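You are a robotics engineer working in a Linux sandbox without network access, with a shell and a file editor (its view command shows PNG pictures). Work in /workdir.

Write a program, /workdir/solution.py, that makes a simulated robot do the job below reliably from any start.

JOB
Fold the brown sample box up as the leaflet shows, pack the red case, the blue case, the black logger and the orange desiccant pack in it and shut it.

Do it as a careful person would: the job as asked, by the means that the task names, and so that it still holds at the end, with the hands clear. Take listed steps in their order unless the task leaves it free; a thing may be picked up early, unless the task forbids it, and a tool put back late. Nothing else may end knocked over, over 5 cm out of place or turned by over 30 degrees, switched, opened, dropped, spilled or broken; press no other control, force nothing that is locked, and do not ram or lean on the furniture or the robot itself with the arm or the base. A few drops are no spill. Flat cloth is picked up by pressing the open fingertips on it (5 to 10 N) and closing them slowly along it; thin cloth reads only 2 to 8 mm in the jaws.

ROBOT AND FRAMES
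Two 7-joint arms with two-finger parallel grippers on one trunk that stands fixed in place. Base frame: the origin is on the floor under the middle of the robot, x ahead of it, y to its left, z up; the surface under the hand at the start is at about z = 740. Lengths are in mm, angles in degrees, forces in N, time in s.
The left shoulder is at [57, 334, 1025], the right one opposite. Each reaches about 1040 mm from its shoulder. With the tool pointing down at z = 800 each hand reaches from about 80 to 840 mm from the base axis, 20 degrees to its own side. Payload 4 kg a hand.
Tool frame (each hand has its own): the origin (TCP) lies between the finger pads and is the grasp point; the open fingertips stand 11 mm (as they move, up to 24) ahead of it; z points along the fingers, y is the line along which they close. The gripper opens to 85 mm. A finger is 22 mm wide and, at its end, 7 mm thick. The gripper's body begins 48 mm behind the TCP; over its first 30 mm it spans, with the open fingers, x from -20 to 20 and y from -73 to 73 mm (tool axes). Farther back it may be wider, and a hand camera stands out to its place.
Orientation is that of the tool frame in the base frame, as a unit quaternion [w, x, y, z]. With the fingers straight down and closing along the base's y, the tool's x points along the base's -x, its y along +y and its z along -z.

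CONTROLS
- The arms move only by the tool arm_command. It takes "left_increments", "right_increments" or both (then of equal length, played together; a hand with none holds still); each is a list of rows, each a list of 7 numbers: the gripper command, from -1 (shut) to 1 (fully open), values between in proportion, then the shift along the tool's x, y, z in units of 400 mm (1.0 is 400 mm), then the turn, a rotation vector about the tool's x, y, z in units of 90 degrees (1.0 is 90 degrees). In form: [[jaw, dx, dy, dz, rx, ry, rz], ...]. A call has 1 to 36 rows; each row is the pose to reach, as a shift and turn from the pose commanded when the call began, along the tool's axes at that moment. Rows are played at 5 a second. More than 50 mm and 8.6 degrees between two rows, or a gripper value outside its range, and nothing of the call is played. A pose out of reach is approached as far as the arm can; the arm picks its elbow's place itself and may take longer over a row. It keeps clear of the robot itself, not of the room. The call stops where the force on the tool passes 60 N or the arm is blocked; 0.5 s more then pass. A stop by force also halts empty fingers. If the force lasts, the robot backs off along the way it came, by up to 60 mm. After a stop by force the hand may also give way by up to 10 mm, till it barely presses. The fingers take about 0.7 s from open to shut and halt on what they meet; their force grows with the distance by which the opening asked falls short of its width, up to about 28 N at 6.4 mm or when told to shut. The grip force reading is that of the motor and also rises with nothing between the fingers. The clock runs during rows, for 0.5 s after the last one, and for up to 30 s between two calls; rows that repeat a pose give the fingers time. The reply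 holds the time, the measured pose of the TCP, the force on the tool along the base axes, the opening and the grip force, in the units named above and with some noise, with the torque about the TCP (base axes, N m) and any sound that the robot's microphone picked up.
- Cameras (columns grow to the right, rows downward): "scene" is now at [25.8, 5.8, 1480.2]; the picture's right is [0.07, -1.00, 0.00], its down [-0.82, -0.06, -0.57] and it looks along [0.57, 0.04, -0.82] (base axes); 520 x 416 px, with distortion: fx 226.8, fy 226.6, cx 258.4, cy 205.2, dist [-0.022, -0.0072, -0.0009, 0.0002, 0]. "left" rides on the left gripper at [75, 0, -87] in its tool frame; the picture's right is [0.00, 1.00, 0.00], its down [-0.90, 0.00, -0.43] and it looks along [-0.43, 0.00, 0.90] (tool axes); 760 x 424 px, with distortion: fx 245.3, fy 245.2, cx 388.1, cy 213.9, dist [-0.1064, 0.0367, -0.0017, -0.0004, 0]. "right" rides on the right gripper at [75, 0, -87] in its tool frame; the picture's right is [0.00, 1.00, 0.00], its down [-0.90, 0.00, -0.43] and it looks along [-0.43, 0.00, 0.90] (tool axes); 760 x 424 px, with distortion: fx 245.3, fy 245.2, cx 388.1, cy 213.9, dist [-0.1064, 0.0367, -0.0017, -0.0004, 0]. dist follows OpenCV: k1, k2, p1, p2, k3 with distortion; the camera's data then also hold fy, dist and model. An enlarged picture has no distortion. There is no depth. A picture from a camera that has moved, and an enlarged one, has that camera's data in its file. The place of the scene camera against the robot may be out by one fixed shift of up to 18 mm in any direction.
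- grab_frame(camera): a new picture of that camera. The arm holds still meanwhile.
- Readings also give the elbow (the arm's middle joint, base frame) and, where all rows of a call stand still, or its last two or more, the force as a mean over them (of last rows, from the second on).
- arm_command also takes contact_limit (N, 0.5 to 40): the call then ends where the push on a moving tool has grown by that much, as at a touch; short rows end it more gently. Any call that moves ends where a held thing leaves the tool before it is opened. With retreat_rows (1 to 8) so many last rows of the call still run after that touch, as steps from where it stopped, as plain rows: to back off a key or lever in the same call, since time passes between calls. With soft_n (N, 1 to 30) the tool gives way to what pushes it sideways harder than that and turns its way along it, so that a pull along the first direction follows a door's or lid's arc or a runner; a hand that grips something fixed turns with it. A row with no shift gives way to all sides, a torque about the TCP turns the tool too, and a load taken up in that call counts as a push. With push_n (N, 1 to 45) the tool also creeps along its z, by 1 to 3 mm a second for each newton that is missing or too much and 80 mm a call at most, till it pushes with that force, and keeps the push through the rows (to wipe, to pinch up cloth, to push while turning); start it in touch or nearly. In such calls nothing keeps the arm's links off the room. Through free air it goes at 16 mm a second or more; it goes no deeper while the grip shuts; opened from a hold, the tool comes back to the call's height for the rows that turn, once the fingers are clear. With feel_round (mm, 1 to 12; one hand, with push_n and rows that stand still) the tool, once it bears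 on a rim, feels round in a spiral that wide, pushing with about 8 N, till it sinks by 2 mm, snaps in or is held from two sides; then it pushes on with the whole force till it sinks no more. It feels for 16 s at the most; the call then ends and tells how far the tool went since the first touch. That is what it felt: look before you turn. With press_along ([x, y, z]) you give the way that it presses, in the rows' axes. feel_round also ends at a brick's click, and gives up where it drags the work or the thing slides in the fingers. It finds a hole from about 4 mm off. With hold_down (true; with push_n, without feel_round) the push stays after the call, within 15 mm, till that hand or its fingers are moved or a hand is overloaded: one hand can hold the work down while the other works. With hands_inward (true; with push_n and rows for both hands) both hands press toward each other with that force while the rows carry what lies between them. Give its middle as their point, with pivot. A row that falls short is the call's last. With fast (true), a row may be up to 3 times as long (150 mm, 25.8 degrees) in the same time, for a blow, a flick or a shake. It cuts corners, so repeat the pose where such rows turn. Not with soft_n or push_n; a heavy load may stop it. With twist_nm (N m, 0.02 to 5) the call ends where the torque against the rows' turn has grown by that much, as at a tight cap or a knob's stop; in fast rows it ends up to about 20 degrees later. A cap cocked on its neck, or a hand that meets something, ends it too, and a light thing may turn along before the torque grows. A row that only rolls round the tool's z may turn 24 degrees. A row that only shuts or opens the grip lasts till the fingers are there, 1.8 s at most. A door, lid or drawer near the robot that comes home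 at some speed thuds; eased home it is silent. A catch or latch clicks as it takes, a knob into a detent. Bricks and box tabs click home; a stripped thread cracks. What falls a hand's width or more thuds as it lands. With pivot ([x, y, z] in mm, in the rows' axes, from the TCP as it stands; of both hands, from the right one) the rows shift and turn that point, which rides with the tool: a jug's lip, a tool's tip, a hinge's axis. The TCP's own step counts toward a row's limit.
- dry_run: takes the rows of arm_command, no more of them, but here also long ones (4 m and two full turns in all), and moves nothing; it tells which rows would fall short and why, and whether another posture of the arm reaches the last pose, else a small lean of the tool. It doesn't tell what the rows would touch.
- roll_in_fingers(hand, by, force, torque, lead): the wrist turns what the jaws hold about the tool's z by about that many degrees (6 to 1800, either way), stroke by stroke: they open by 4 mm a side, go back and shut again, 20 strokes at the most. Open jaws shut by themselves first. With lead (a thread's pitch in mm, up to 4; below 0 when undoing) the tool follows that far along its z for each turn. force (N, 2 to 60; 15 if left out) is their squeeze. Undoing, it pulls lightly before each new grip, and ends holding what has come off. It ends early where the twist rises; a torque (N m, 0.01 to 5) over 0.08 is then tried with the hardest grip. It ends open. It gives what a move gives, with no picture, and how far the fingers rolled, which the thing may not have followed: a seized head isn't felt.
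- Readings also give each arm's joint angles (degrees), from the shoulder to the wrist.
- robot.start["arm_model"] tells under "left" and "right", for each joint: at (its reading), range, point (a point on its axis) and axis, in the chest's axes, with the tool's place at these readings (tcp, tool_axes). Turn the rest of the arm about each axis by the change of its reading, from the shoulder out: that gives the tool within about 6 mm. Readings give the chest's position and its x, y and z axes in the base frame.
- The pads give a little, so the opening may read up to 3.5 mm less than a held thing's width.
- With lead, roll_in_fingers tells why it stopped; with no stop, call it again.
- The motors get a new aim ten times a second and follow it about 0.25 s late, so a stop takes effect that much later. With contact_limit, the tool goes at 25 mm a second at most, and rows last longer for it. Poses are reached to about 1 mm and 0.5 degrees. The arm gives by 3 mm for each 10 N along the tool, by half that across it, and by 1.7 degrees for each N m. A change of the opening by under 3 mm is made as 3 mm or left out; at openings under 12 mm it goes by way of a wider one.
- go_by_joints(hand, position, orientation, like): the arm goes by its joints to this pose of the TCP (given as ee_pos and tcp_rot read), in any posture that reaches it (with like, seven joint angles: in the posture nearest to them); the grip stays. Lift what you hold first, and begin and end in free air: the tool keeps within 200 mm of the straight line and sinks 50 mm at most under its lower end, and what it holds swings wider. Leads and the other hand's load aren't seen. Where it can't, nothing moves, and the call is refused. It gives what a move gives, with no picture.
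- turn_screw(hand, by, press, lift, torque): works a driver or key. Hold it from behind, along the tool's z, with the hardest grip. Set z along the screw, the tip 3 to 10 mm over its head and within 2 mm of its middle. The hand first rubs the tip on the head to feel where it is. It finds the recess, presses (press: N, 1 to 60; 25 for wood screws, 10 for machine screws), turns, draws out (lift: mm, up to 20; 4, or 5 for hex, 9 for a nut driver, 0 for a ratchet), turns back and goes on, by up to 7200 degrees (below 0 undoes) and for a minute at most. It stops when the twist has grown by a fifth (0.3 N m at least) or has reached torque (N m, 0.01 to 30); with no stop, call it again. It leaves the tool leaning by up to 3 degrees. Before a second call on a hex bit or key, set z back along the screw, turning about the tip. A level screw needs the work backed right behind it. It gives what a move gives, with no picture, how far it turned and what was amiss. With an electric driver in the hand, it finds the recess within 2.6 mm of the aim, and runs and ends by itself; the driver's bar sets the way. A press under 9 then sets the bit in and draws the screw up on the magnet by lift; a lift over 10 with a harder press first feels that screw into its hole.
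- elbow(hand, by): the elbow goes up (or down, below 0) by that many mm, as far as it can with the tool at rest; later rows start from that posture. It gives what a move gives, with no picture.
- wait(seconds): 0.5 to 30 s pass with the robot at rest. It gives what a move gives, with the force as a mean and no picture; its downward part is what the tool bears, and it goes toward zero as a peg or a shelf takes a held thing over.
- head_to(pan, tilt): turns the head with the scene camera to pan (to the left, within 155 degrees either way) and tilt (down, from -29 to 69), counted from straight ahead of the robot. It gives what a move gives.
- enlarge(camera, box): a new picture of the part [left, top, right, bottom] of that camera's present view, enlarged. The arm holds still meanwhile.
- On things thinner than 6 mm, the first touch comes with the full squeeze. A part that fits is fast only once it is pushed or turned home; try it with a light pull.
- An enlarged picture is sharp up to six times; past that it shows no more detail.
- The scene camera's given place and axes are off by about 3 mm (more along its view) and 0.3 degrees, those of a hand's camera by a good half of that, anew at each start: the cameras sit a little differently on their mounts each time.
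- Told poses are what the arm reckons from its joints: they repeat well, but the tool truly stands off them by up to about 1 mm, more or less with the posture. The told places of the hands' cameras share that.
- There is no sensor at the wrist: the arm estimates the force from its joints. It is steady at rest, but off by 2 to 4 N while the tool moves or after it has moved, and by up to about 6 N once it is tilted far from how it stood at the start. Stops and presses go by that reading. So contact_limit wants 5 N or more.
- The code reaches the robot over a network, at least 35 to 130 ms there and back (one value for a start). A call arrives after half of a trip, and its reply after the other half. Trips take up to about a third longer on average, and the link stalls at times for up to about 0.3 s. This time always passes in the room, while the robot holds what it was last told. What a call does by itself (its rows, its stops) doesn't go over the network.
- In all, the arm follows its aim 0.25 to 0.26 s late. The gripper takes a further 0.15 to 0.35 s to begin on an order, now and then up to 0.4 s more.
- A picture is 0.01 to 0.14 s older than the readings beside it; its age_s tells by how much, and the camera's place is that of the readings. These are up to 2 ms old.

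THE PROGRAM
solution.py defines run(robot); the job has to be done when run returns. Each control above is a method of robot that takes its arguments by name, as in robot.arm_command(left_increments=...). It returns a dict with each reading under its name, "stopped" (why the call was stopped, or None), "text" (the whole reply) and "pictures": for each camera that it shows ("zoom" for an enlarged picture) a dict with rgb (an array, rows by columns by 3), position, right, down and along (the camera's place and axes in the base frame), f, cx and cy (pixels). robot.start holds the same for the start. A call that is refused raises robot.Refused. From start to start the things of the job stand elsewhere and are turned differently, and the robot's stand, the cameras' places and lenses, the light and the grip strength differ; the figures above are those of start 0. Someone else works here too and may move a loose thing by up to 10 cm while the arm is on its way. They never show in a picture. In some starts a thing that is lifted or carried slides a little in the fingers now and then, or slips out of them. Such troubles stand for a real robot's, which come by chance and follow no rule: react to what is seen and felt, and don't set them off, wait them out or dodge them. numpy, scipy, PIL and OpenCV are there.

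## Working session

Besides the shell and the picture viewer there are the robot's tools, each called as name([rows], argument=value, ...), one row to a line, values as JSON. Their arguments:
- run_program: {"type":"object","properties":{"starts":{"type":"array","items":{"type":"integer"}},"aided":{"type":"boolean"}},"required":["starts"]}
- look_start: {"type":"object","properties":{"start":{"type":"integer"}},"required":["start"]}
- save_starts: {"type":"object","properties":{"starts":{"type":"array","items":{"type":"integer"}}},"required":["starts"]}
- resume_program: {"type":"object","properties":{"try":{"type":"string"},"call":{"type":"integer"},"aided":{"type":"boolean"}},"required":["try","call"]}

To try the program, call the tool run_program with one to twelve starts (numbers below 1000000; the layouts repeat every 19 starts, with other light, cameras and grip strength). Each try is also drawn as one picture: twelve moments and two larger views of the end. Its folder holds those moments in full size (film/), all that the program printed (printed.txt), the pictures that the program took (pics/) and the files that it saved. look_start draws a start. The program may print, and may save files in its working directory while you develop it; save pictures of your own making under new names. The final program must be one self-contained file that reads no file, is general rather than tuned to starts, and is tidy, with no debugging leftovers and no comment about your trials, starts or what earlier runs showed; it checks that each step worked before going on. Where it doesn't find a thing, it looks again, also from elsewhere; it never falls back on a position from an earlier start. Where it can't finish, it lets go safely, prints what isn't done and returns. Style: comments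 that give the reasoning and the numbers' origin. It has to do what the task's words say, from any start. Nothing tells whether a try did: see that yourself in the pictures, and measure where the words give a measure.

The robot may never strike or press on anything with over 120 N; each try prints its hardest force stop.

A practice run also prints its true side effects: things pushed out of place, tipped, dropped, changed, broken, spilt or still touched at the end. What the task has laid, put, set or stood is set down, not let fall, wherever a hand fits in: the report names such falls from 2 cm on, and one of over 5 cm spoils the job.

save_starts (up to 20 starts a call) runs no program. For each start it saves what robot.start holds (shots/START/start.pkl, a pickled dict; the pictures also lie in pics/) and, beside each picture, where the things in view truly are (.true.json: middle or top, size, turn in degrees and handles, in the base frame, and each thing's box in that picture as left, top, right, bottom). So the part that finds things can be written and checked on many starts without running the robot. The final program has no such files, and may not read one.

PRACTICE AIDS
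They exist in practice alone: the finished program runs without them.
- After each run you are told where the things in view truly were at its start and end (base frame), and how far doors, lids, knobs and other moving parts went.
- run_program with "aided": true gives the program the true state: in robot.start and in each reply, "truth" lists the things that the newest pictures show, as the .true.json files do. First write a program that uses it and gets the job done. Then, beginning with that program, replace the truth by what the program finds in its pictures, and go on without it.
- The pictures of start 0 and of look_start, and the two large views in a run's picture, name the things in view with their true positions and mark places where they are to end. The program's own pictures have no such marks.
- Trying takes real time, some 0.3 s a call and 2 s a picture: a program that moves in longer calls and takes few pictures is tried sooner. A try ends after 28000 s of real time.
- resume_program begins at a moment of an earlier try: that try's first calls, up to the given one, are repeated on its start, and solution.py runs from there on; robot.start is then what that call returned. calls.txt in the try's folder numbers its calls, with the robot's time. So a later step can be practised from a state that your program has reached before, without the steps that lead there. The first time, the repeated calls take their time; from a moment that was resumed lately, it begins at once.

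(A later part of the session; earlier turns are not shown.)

View /workdir/v/a.png

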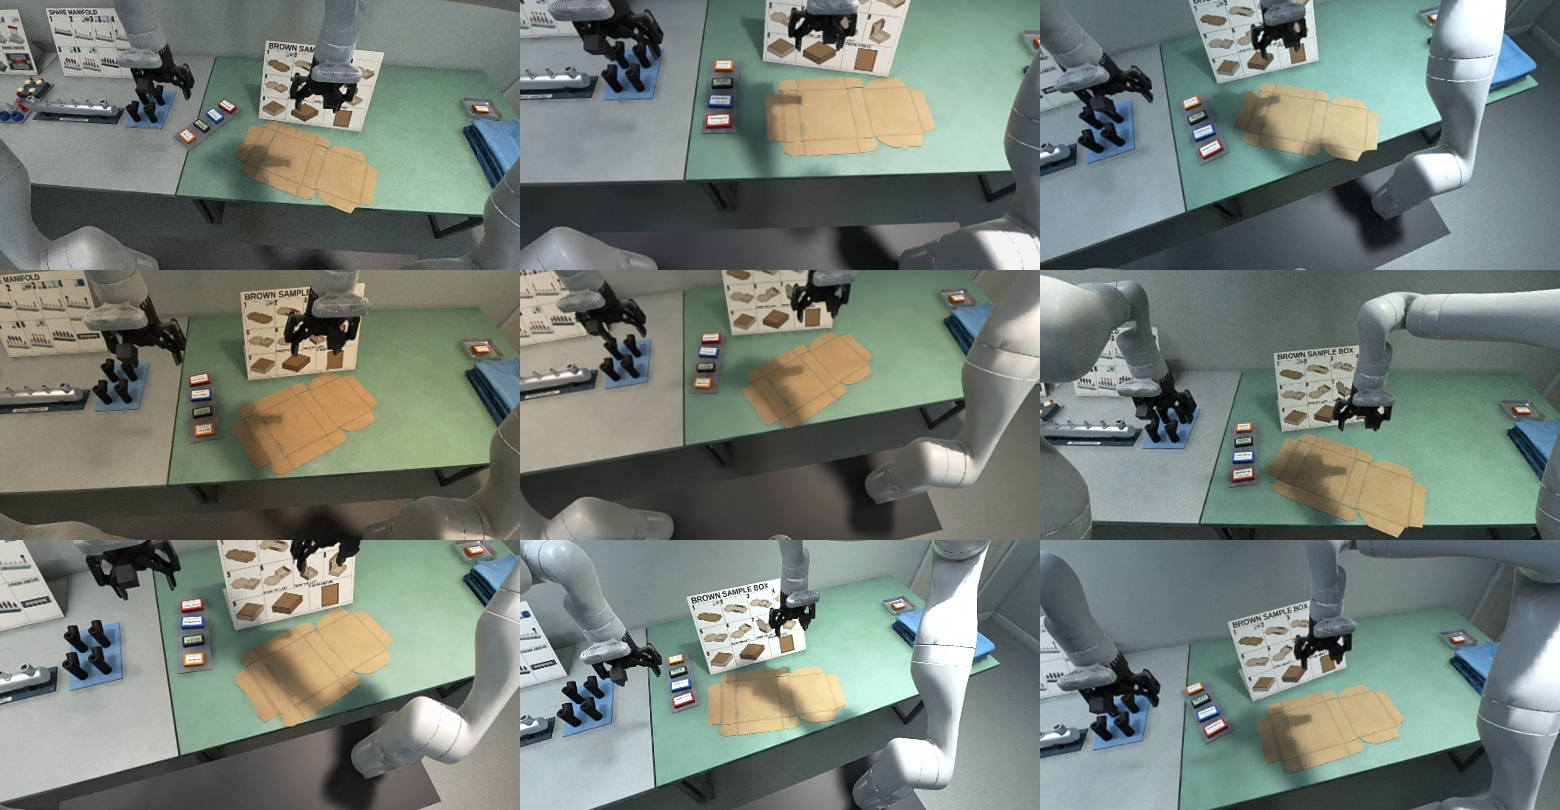

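View /workdir/v/b.png

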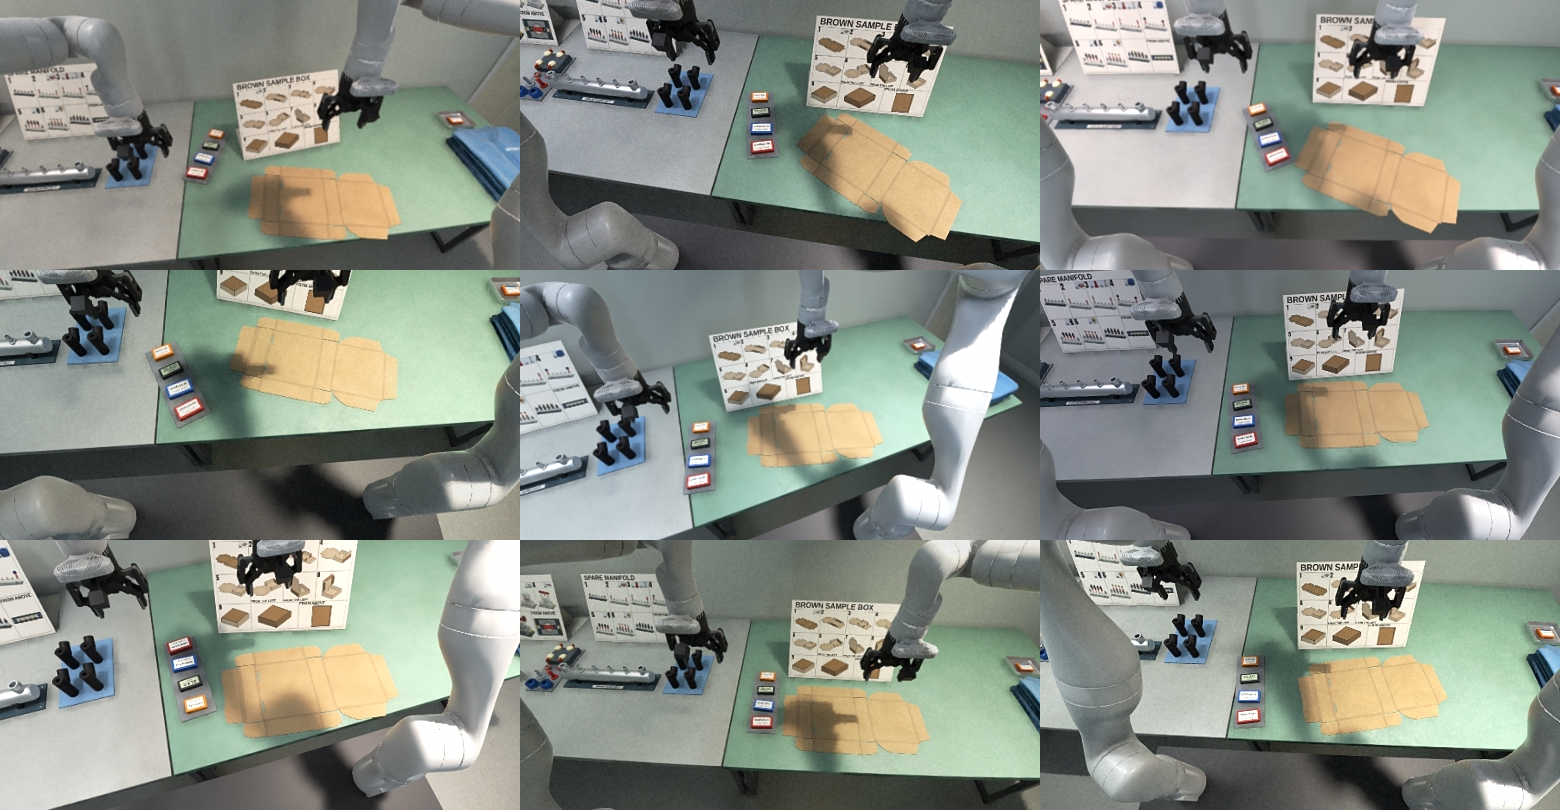

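```bash
cd /workdir; cat > solution.py <<'E'
import numpy as np, cv2
def run(robot):
    print(robot.start.get('truth'))
    r=robot.arm_command(right_increments=[[1,0.03*i,-0.09*i,0,0,0,0] for i in range(1,5)])
    print(r['text'])
    r=robot.head_to(pan=-14,tilt=42)
    r=robot.grab_frame(camera='scene')
    r=robot.enlarge(camera='scene',box=[180,130,340,260])
    print(r['text'], {k:v for k,v in r['pictures']['zoom'].items() if k!='rgb'}, r['pictures']['zoom']['rgb'].shape)
    r=robot.enlarge(camera='scene',box=[180,140,270,210])
    r=robot.enlarge(camera='scene',box=[250,140,340,210])
    r=robot.enlarge(camera='scene',box=[180,190,270,260])
    r=robot.enlarge(camera='scene',box=[250,190,340,260])
    r=robot.enlarge(camera='scene',box=[170,230,370,350])
    print(r.keys())
    print(r.get('truth'))
E
```

```text
(no output)
```

run_program(starts=[1], aided=true)

```text
start 1: the program ran to its end; ended at 4 s after 9 calls; force stops 0; side effects: none; picture: runs/002_start1/film.png
truly, at the start (base frame, mm): brown sample box middle [504.0, -158.0, 741.0], turned -179.0 degrees; red case middle [476.0, 166.0, 755.0], turned -88.0 degrees; brown sample box inside top [504.0, -159.0, 743.0], turned -179.0 degrees; blue case middle [548.0, 165.0, 755.0], turned -95.0 degrees; black logger middle [620.0, 164.0, 754.0], turned -89.0 degrees; orange desiccant pack middle [692.0, 163.0, 755.0], turned -93.0 degrees; brown sample box front wall middle [501.0, -52.0, 741.0], turned to -0.0 degrees (shut 90.0, open 0.0); brown sample box wall top middle [500.0, -25.0, 741.0], turned to -0.0 degrees (shut 90.0, open 0.0); brown sample box left side middle [619.0, -155.0, 741.0], turned to 0.0 degrees (shut 90.0, open 0.0); brown sample box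 left front ear middle [616.0, -47.0, 741.0], turned to -0.0 degrees (shut 90.0, open 0.0); brown sample box inner wall middle [500.0, 2.0, 741.0], turned to -0.0 degrees (shut 90.0, open 0.0); brown sample box right side middle [388.0, -161.0, 741.0], turned to 0.0 degrees (shut 90.0, open 0.0); brown sample box right front ear middle [385.0, -53.0, 741.0], turned to -0.0 degrees (shut 90.0, open 0.0); brown sample box back wall middle [506.0, -263.0, 741.0], turned to -0.0 degrees (shut 90.0, open 0.0); leaflet middle [776.0, -190.0, 873.0], turned -101.0 degrees; brown sample box left back ear middle [622.0, -260.0, 741.0], turned to 0.0 degrees (shut 90.0, open 0.0)
truly, at the end (base frame, mm): brown sample box middle [504.0, -158.0, 741.0], turned -179.0 degrees; red case middle [476.0, 166.0, 755.0], turned -88.0 degrees; brown sample box inside top [504.0, -159.0, 743.0], turned -179.0 degrees; blue case middle [548.0, 165.0, 755.0], turned -95.0 degrees; black logger middle [620.0, 164.0, 754.0], turned -89.0 degrees; orange desiccant pack middle [692.0, 163.0, 755.0], turned -93.0 degrees; brown sample box back wall middle [506.0, -263.0, 741.0], turned to -0.0 degrees (shut 90.0, open 0.0); brown sample box right back ear middle [391.0, -266.0, 741.0], turned to 0.0 degrees (shut 90.0, open 0.0); brown sample box lid middle [509.0, -364.0, 741.0], turned to 0.0 degrees (shut 90.0, open 0.0); brown sample box right side middle [388.0, -161.0, 741.0], turned to 0.0 degrees (shut 90.0, open 0.0); brown sample box left back ear middle [622.0, -260.0, 741.0], turned to 0.0 degrees (shut 90.0, open 0.0); brown sample box right lid wing middle [403.0, -370.0, 741.0], turned to 0.0 degrees (shut 90.0, open 0.0); brown sample box left side middle [619.0, -155.0,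 741.0], turned to 0.0 degrees (shut 90.0, open 0.0); brown sample box left lid wing middle [614.0, -364.0, 741.0], turned to 0.0 degrees (shut 90.0, open 0.0); brown sample box front wall middle [501.0, -52.0, 741.0], turned to -0.0 degrees (shut 90.0, open 0.0); brown sample box lid flap middle [511.0, -460.0, 741.0], turned to 0.0 degrees (shut 90.0, open 0.0)
truly, parts that move: brown sample box front wall turns from 90 (shut) to 0 (open) degrees: -0 at the start, -0 to -0 on the way, -0 at the end; brown sample box wall top turns from 90 (shut) to 0 (open) degrees: -0 at the start, -0 to -0 on the way, -0 at the end; brown sample box left side turns from 90 (shut) to 0 (open) degrees: 0 at the start, 0 to 0 on the way, 0 at the end; brown sample box left front ear turns from 90 (shut) to 0 (open) degrees: -0 at the start, -0 to -0 on the way, -0 at the end; brown sample box inner wall turns from 90 (shut) to 0 (open) degrees: -0 at the start, -0 to -0 on the way, -0 at the end; brown sample box right side turns from 90 (shut) to 0 (open) degrees: 0 at the start, 0 to 0 on the way, 0 at the end; brown sample box right front ear turns from 90 (shut) to 0 (open) degrees: -0 at the start, -0 to -0 on the way, -0 at the end; brown sample box back wall turns from 90 (shut) to 0 (open) degrees: -0 at the start, -0 to -0 on the way, -0 at the end
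48.0, 165.0, 755.0], 'size': [74.0, 42.0, 19.0], 'yaw': -95.0, 'tilt': 0, 'foot_top_z': [746.0, 765.0]}, {'name': 'black logger', 'centre': [620.0, 164.0, 754.0], 'size': [68.0, 34.0, 17.0], 'yaw': -89.0, 'tilt': 0, 'foot_top_z': [746.0, 763.0]}, {'name': 'orange desiccant pack', 'centre': [692.0, 163.0, 755.0], 'size': [60.0, 40.0, 18.0], 'yaw': -93.0, 'tilt': 0, 'foot_top_z': [746.0, 764.0]}, {'name': 'brown sample box back wall', 'centre': [506.0, -263.0, 741.0], 'moves': 'turns', 'axis': [-1.0, -0.02, 0.0], 'pivot': [506.0, -239.0, 741.0], 'now': -0.0, 'shut_open': [90.0, 0.0]}, {'name': 'brown sample box right back ear', 'centre': [391.0, -266.0, 741.0], 'handles': [[395.0, -286.0, 741.0]], 'moves': 'turns', 'axis': [-1.0, -0.02, 0.0], 'pivot': [389.0, -239.0, 741.0], 'now': 0.0, 'shut_open': [90.0, 0.0]}, {'name': 'brown sample box lid', 'centre': [509.0, -364.0, 741.0], 'moves': 'turns', 'axis': [-1.0, -0.02, 0.0], 'pivot': [507.0, -287.0, 741.0], 'now': 0.0, 'shut_open': [90.0, 0.0]}, {'name': 'brown sample box right side', 'centre': [388.0, -161.0, 741.0], 'moves': 'turns', 'axis': [-0.02, 1.0, 0.0], 'pivot': [412.0, -160.0, 741.0], 'now': 0.0, 'shut_open': [90.0, 0.0]}, {'name': 'brown sample box left back ear', 'centre': [622.0, -260.0, 741.0], 'handles': [[612.0, -281.0, 741.0]], 'moves': 'turns', 'axis': [-1.0, -0.02, 0.0], 'pivot': [622.0, -233.0, 741.0], 'now': 0.0, 'shut_open': [90.0, 0.0]}, {'name': 'brown sample box right lid wing', 'centre': [403.0, -370.0, 741.0], 'handles': [[390.0, -381.0, 741.0]], 'moves': 'turns', 'axis': [-0.02, 1.0, 0.0], 'pivot': [422.0, -366.0, 741.0], 'now': 0.0, 'shut_open': [90.0, 0.0]}, {'name': 'brown sample box left side', 'centre': [619.0, -155.0, 741.0], 'moves': 'turns', 'axis': [0.02, -1.0, 0.0], 'pivot': [595.0, -155.0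, 741.0], 'now': 0.0, 'shut_open': [90.0, 0.0]}, {'name': 'brown sample box left lid wing', 'centre': [614.0, -364.0, 741.0], 'handles': [[628.0, -375.0, 741.0]], 'moves': 'turns', 'axis': [0.02, -1.0, 0.0], 'pivot': [596.0, -362.0, 741.0], 'now': 0.0, 'shut_open': [90.0, 0.0]}, {'name': 'brown sample box front wall', 'centre': [501.0, -52.0, 741.0], 'moves': 'turns', 'axis': [1.0, 0.02, 0.0], 'pivot': [501.0, -76.0, 741.0], 'now': -0.0, 'shut_open': [90.0, 0.0]}, {'name': 'brown sample box lid flap', 'centre': [511.0, -460.0, 741.0], 'handles': [[511.0, -472.0, 741.0]], 'moves': 'turns', 'axis': [-1.0, -0.02, 0.0], 'pivot': [511.0, -440.0, 741.0], 'now': 0.0, 'shut_open': [90.0, 0.0]}]
```

```bash
cd /workdir; ls -R runs/002_start1; cut -c1-600 runs/002_start1/printed.txt; cat runs/002_start1/calls.txt
```

```text
runs/002_start1:
calls.txt
film
film.png
pics
printed.txt
solution.py

runs/002_start1/film:
00_0s.png
01_0s.png
02_0s.png
03_3s.png
04_3s.png
05_3s.png
06_3s.png
07_3s.png
08_3s.png
09_4s.png
10_4s.png
11_4s.png

runs/002_start1/pics:
000_left.json
000_left.png
000_right.json
000_right.png
000_scene.json
000_scene.png
003_scene.json
003_scene.png
004_zoom.json
004_zoom.png
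005_zoom.json
005_zoom.png
006_zoom.json
006_zoom.png
007_zoom.json
007_zoom.png
008_zoom.json
008_zoom.png
009_zoom.json
009_zoom.png
[{'name': 'brown sample box', 'centre': [504.0, -158.0, 741.0], 'size': [183.0, 163.0, 3.0], 'yaw': -179.0, 'tilt': 0, 'foot_top_z': [740.0, 743.0]}, {'name': 'red case', 'centre': [476.0, 166.0, 755.0], 'size': [74.0, 42.0, 19.0], 'yaw': -88.0, 'tilt': 0, 'foot_top_z': [746.0, 765.0]}, {'name': 'brown sample box inside', 'top': [504.0, -159.0, 743.0], 'size': [156.0, 126.0], 'yaw': -179.0}, {'name': 'blue case', 'centre': [548.0, 165.0, 755.0], 'size': [74.0, 42.0, 19.0], 'yaw': -95.0, 'tilt': 0, 'foot_top_z': [746.0, 765.0]}, {'name': 'black logger', 'centre': [620.0, 164.0, 754.0], 'size': 
clock: 1.4
left_ee_pos: [461.4, 287.8, 1041.1]
left_tcp_rot: [0.0, 0.0, 1.0, 0.0]
left_wrist_force: [0.1, -0.2, -0.9]
left_torque: [0.0, -0.01, -0.01]
left_opening: 85.1
left_grip_force: 0.1
left_joint angles: [-40.4, 29.5, -72.6, 90.0, 28.4, 81.5, 145.6]
left_elbow: [206.8, 468.0, 1393.8]
right_ee_pos: [484.5, -250.8, 986.4]
right_tcp_rot: [0.002, -0.001, 1.0, 0.003]
right_wrist_force: [-1.2, 0.7, 1.0]
right_torque: [-0.02, -0.23, -0.03]
right_opening: 85.1
right_grip_force: 0.1
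right_joint angles: [-10.7, 22.6, -29.6, 92.9, 11.6, 67.3, 158.6]
right_elbow: [215.1, -366.1, 1414.1]
right joints allow a turn about the tool's z of: [360.0, -70.0]
chest position: [0.1, -0.1, 1024.9]
chest axes: [[1.0, 0.0, 0.0], [0.0, 1.0, 0.0], [0.0, 0.0, 1.0]]
head pan, tilt: [-1.8, 62.5]
3.20 times; it has an f, cx and cy of its own {'position': array([  38.1,  -23.5, 1501.2]), 'right': array([-0.2425, -0.9702,  0.    ]), 'down': array([-0.6487,  0.1621, -0.7436]), 'along': array([ 0.7214, -0.1803, -0.6686]), 'f': 902.4, 'cx': 254.9, 'cy': 241.1, 'age_s': 0.023} (417, 520, 3)
dict_keys(['stopped', 'text', '2.57 times; it has an f, cx and cy of its own', 'truth', 'pictures'])
[{'name': 'brown sample box', 'centre': [504.0, -158.0, 741.0], 'size': [183.0, 163.0, 3.0], 'yaw': -179.0, 'tilt': 0, 'foot_top_z': [740.0, 743.0]}, {'name': 'red case', 'centre': [476.0, 166.0, 755.0], 'size': [74.0, 42.0, 19.0], 'yaw': -88.0, 'tilt': 0, 'foot_top_z': [746.0, 765.0]}, {'name': 'brown sample box inside', 'top': [504.0, -159.0, 743.0], 'size': [156.0, 126.0], 'yaw': -179.0}, {'name': 'blue case', 'centre': [548.0, 165.0, 755.0], 'size': [74.0, 42.0, 19.0], 'yaw': -95.0, 'tilt': 0, 'foot_top_z': [746.0, 765.0]}, {'name': 'black logger', 'centre': [620.0, 164.0, 754.0], 'size': 
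1 1.4 s arm_command
2 2.7 s head_to
3 2.8 s grab_frame
4 2.9 s enlarge
5 3.0 s enlarge
6 3.1 s enlarge
7 3.2 s enlarge
8 3.4 s enlarge
9 3.5 s enlarge
```

View /workdir/runs/002_start1/pics/004_zoom.png

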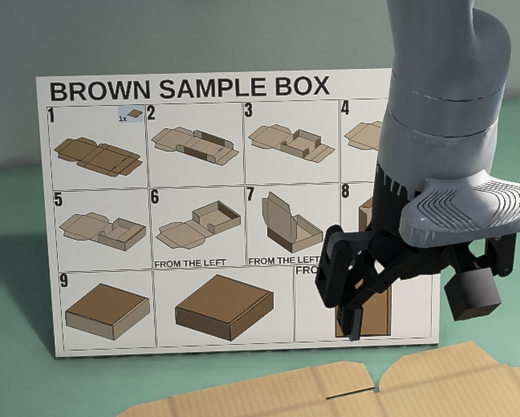

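View /workdir/runs/002_start1/pics/009_zoom.png

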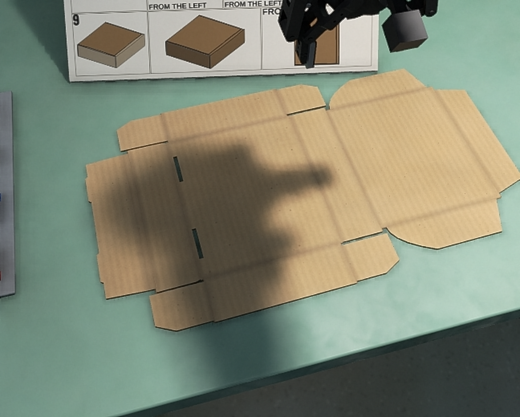

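View /workdir/runs/002_start1/film.png

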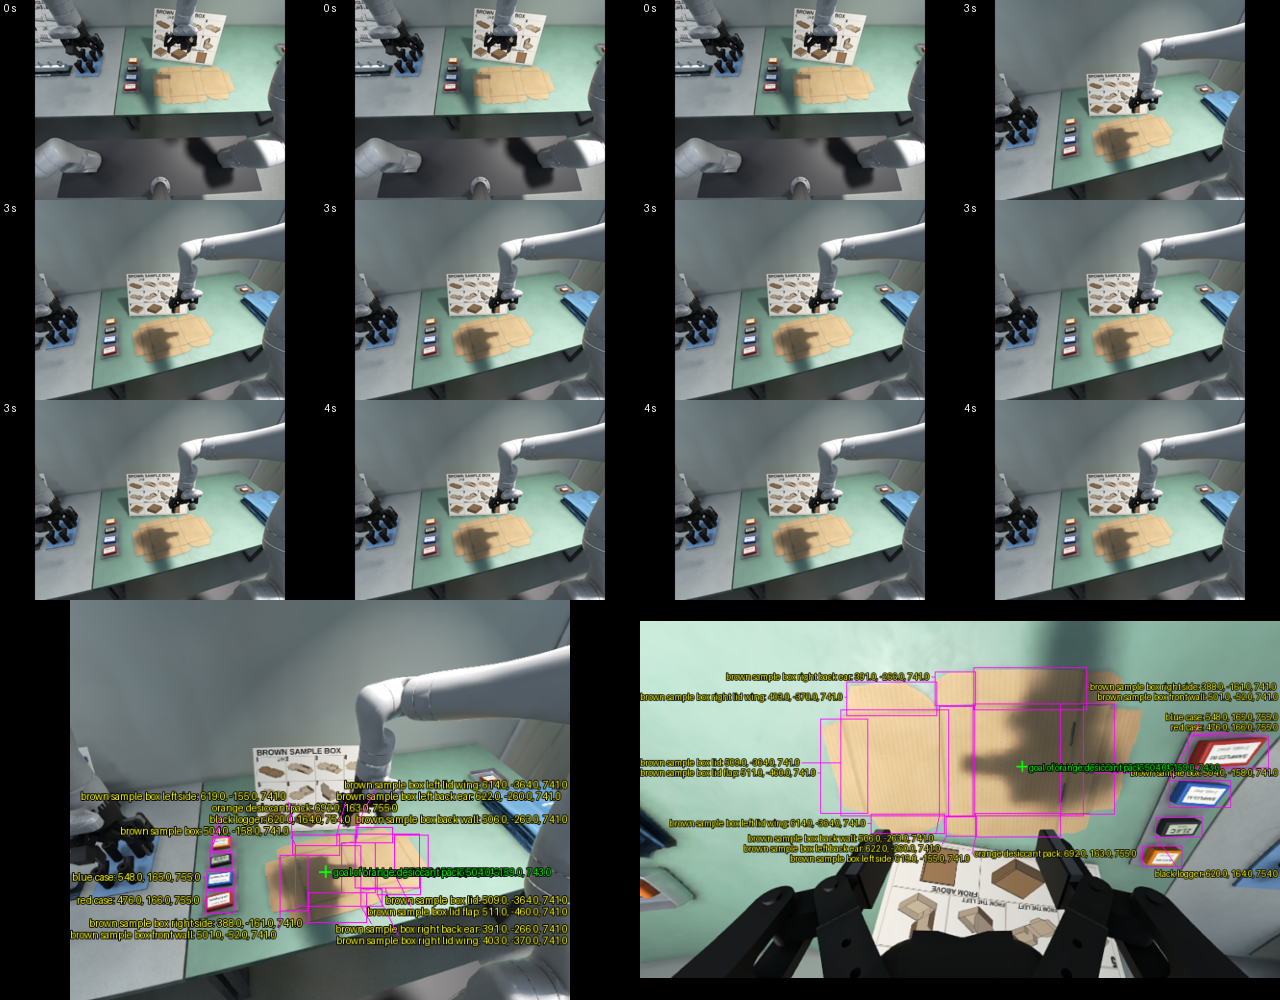

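```bash
cd /workdir; cat > solution.py <<'E'
import numpy as np, cv2
from scipy.spatial.transform import Rotation as Rot
def quat(q): return Rot.from_quat([q[1],q[2],q[3],q[0]]).as_matrix()
def go(robot,st,h,p,R,jaw=1):
    p0=np.array(st[h+'_ee_pos']);R0=quat(st[h+'_tcp_rot'])
    d=R0.T@(np.array(p)-p0); w=Rot.from_matrix(R0.T@R).as_rotvec(degrees=True)
    n=int(max(np.linalg.norm(d)/40,np.linalg.norm(w)/7))+1
    return robot.arm_command(**{h+'_increments':[[jaw,*(d*i/n/400),*(w*i/n/90)] for i in range(1,n+1)]})
D=np.diag([-1.,1,-1])
def run(robot):
    st=robot.start
    st=go(robot,st,'right',[450,-420,1000],D)
    r=robot.head_to(pan=-14,tilt=42)
    r=robot.grab_frame(camera='scene')
    for y in (150,175,200):
        for x in (190,240,290):
            r=robot.enlarge(camera='scene',box=[x,y,x+60,y+48])
    R=Rot.from_euler('y',-35,degrees=True).as_matrix()@D
    st=go(robot,st,'right',[600,-190,900],R)
    r=robot.grab_frame(camera='right')
    print(st['text'])
    st=go(robot,st,'right',[620,-190,1020],R)
    r=robot.grab_frame(camera='right')
    R=Rot.from_euler('y',25,degrees=True).as_matrix()@D
    st=go(robot,st,'right',[540,-240,1000],R)
    r=robot.grab_frame(camera='right')
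    print(st['text'])
    for y in (70,170):
        for x in (200,320,440):
            r=robot.enlarge(camera='right',box=[x,y,x+180,y+120])
E
```

```text
(no output)
```

run_program(starts=[1])

```text
start 1: the program ran to its end; ended at 12 s after 24 calls; force stops 0; side effects: none; picture: runs/003_start1/film.png
truly, at the start (base frame, mm): brown sample box middle [504.0, -158.0, 741.0], turned -179.0 degrees; red case middle [476.0, 166.0, 755.0], turned -88.0 degrees; brown sample box inside top [504.0, -159.0, 743.0], turned -179.0 degrees; blue case middle [548.0, 165.0, 755.0], turned -95.0 degrees; black logger middle [620.0, 164.0, 754.0], turned -89.0 degrees; orange desiccant pack middle [692.0, 163.0, 755.0], turned -93.0 degrees; brown sample box front wall middle [501.0, -52.0, 741.0], turned to -0.0 degrees (shut 90.0, open 0.0); brown sample box wall top middle [500.0, -25.0, 741.0], turned to -0.0 degrees (shut 90.0, open 0.0); brown sample box left side middle [619.0, -155.0, 741.0], turned to 0.0 degrees (shut 90.0, open 0.0); brown sample box left front ear middle [616.0, -47.0, 741.0], turned to -0.0 degrees (shut 90.0, open 0.0); brown sample box inner wall middle [500.0, 2.0, 741.0], turned to -0.0 degrees (shut 90.0, open 0.0); brown sample box right side middle [388.0, -161.0, 741.0], turned to 0.0 degrees (shut 90.0, open 0.0); brown sample box right front ear middle [385.0, -53.0, 741.0], turned to -0.0 degrees (shut 90.0, open 0.0); brown sample box back wall middle [506.0, -263.0, 741.0], turned to -0.0 degrees (shut 90.0, open 0.0); leaflet middle [776.0, -190.0, 873.0], turned -101.0 degrees; brown sample box left back ear middle [622.0, -260.0, 741.0], turned to 0.0 degrees (shut 90.0, open 0.0)
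truly, at the end (base frame, mm): brown sample box middle [504.0, -158.0, 741.0], turned -179.0 degrees; red case middle [476.0, 166.0, 755.0], turned -88.0 degrees; brown sample box inside top [504.0, -159.0, 743.0], turned -179.0 degrees; blue case middle [548.0, 165.0, 755.0], turned -95.0 degrees; black logger middle [620.0, 164.0, 754.0], turned -89.0 degrees; orange desiccant pack middle [692.0, 163.0, 755.0], turned -93.0 degrees; brown sample box back wall middle [506.0, -263.0, 741.0], turned to -0.0 degrees (shut 90.0, open 0.0); brown sample box left back ear middle [622.0, -260.0, 741.0], turned to 0.0 degrees (shut 90.0, open 0.0); brown sample box left side middle [619.0, -155.0, 741.0], turned to 0.0 degrees (shut 90.0, open 0.0); brown sample box lid middle [509.0, -364.0, 741.0], turned to 0.0 degrees (shut 90.0, open 0.0); leaflet middle [776.0, -190.0, 873.0], turned -101.0 degrees; brown sample box left lid wing middle [614.0, -364.0, 741.0], turned to 0.0 degrees (shut 90.0, open 0.0); brown sample box right back ear middle [391.0, -266.0, 741.0], turned to 0.0 degrees (shut 90.0, open 0.0); brown sample box right side middle [388.0, -161.0, 741.0], turned to 0.0 degrees (shut 90.0, open 0.0); brown sample box right lid wing middle [403.0, -370.0, 741.0], turned to 0.0 degrees (shut 90.0, open 0.0); brown sample box front wall middle [501.0, -52.0, 741.0], turned to -0.0 degrees (shut 90.0, open 0.0)
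truly, parts that move: brown sample box front wall turns from 90 (shut) to 0 (open) degrees: -0 at the start, -0 to -0 on the way, -0 at the end; brown sample box wall top turns from 90 (shut) to 0 (open) degrees: -0 at the start, -0 to -0 on the way, -0 at the end; brown sample box left side turns from 90 (shut) to 0 (open) degrees: 0 at the start, 0 to 0 on the way, 0 at the end; brown sample box left front ear turns from 90 (shut) to 0 (open) degrees: -0 at the start, -0 to -0 on the way, -0 at the end; brown sample box inner wall turns from 90 (shut) to 0 (open) degrees: -0 at the start, -0 to -0 on the way, -0 at the end; brown sample box right side turns from 90 (shut) to 0 (open) degrees: 0 at the start, 0 to 0 on the way, 0 at the end; brown sample box right front ear turns from 90 (shut) to 0 (open) degrees: -0 at the start, -0 to -0 on the way, -0 at the end; brown sample box back wall turns from 90 (shut) to 0 (open) degrees: -0 at the start, -0 to -0 on the way, -0 at the end
clock: 7.3
left_ee_pos: [461.4, 287.7, 1041.2]
left_tcp_rot: [0.0, 0.0, 1.0, 0.0]
left_wrist_force: [-1.1, -0.2, 0.1]
left_torque: [0.01, -0.16, -0.01]
left_opening: 85.1
left_grip_force: 0.0
left_joint angles: [-40.3, 29.5, -72.6, 90.0, 28.4, 81.5, 145.6]
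left_elbow: [206.8, 468.0, 1393.8]
right_ee_pos: [599.6, -190.4, 897.4]
right_tcp_rot: [0.297, 0.001, 0.955, -0.002]
right_wrist_force: [1.3, -0.9, -0.4]
right_torque: [0.02, 0.09, 0.15]
right_opening: 85.1
right_grip_force: 0.0
right_joint angles: [17.3, 27.8, -5.1, 113.7, 68.5, 15.6, 95.2]
right_elbow: [248.0, -276.9, 1396.9]
right joints allow a turn about the tool's z of: [360.0, -90.0]
chest position: [0.1, -0.1, 1024.9]
chest axes: [[1.0, 0.0, 0.0], [0.0, 1.0, 0.0], [0.0, 0.0, 1.0]]
head pan, tilt: [-14.0, 42.0]
clock: 11.5
left_ee_pos: [461.3, 287.8, 1041.3]
left_tcp_rot: [0.001, 0.0, 1.0, 0.0]
left_wrist_force: [-1.2, 0.0, 0.2]
left_torque: [0.08, -0.21, 0.01]
left_opening: 85.1
left_grip_force: 0.0
left_joint angles: [-40.4, 29.5, -72.6, 90.0, 28.4, 81.5, 145.6]
left_elbow: [206.8, 468.0, 1393.8]
right_ee_pos: [540.2, -240.7, 999.1]
right_tcp_rot: [-0.212, -0.003, 0.977, 0.001]
right_wrist_force: [-0.1, -0.5, 0.1]
right_torque: [0.2, 0.04, -0.04]
right_opening: 85.1
right_grip_force: 0.0
right_joint angles: [-4.8, 50.2, -36.0, 49.7, 17.5, 109.2, 157.1]
right_elbow: [378.7, -363.0, 1297.1]
right joints allow a turn about the tool's z of: [360.0, -20.0]
chest position: [0.1, -0.1, 1024.9]
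chest axes: [[1.0, 0.0, 0.0001], [0.0, 1.0, 0.0], [-0.0001, 0.0, 1.0]]
head pan, tilt: [-14.0, 42.0]
```

```bash
cd /workdir; ls runs/003_start1/pics/*.png; python3 -c "
import cv2,numpy as np,glob
f=sorted(glob.glob('runs/003_start1/pics/*zoom.png'))
ims=[cv2.imread(x) for x in f]
print([i.shape for i in ims])
cv2.imwrite('v/a.png',np.vstack([np.hstack([cv2.resize(j,(520,416)) for j in ims[i:i+3]]) for i in range(0,9,3)]))
cv2.imwrite('v/b.png',np.vstack([np.hstack([cv2.resize(j,(636,424)) for j in ims[i:i+3]]) for i in range(9,15,3)]))
"
```

```text
runs/003_start1/pics/000_left.png
runs/003_start1/pics/000_right.png
runs/003_start1/pics/000_scene.png
runs/003_start1/pics/003_scene.png
runs/003_start1/pics/004_zoom.png
runs/003_start1/pics/005_zoom.png
runs/003_start1/pics/006_zoom.png
runs/003_start1/pics/007_zoom.png
runs/003_start1/pics/008_zoom.png
runs/003_start1/pics/009_zoom.png
runs/003_start1/pics/010_zoom.png
runs/003_start1/pics/011_zoom.png
runs/003_start1/pics/012_zoom.png
runs/003_start1/pics/014_right.png
runs/003_start1/pics/016_right.png
runs/003_start1/pics/019_right.png
runs/003_start1/pics/020_zoom.png
runs/003_start1/pics/021_zoom.png
runs/003_start1/pics/022_zoom.png
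runs/003_start1/pics/023_zoom.png
runs/003_start1/pics/024_zoom.png
runs/003_start1/pics/025_zoom.png
[(417, 520, 3), (417, 520, 3), (417, 520, 3), (417, 520, 3), (417, 520, 3), (417, 520, 3), (417, 520, 3), (417, 520, 3), (417, 520, 3), (422, 760, 3), (422, 760, 3), (422, 760, 3), (422, 760, 3), (422, 760, 3), (422, 760, 3)]
```

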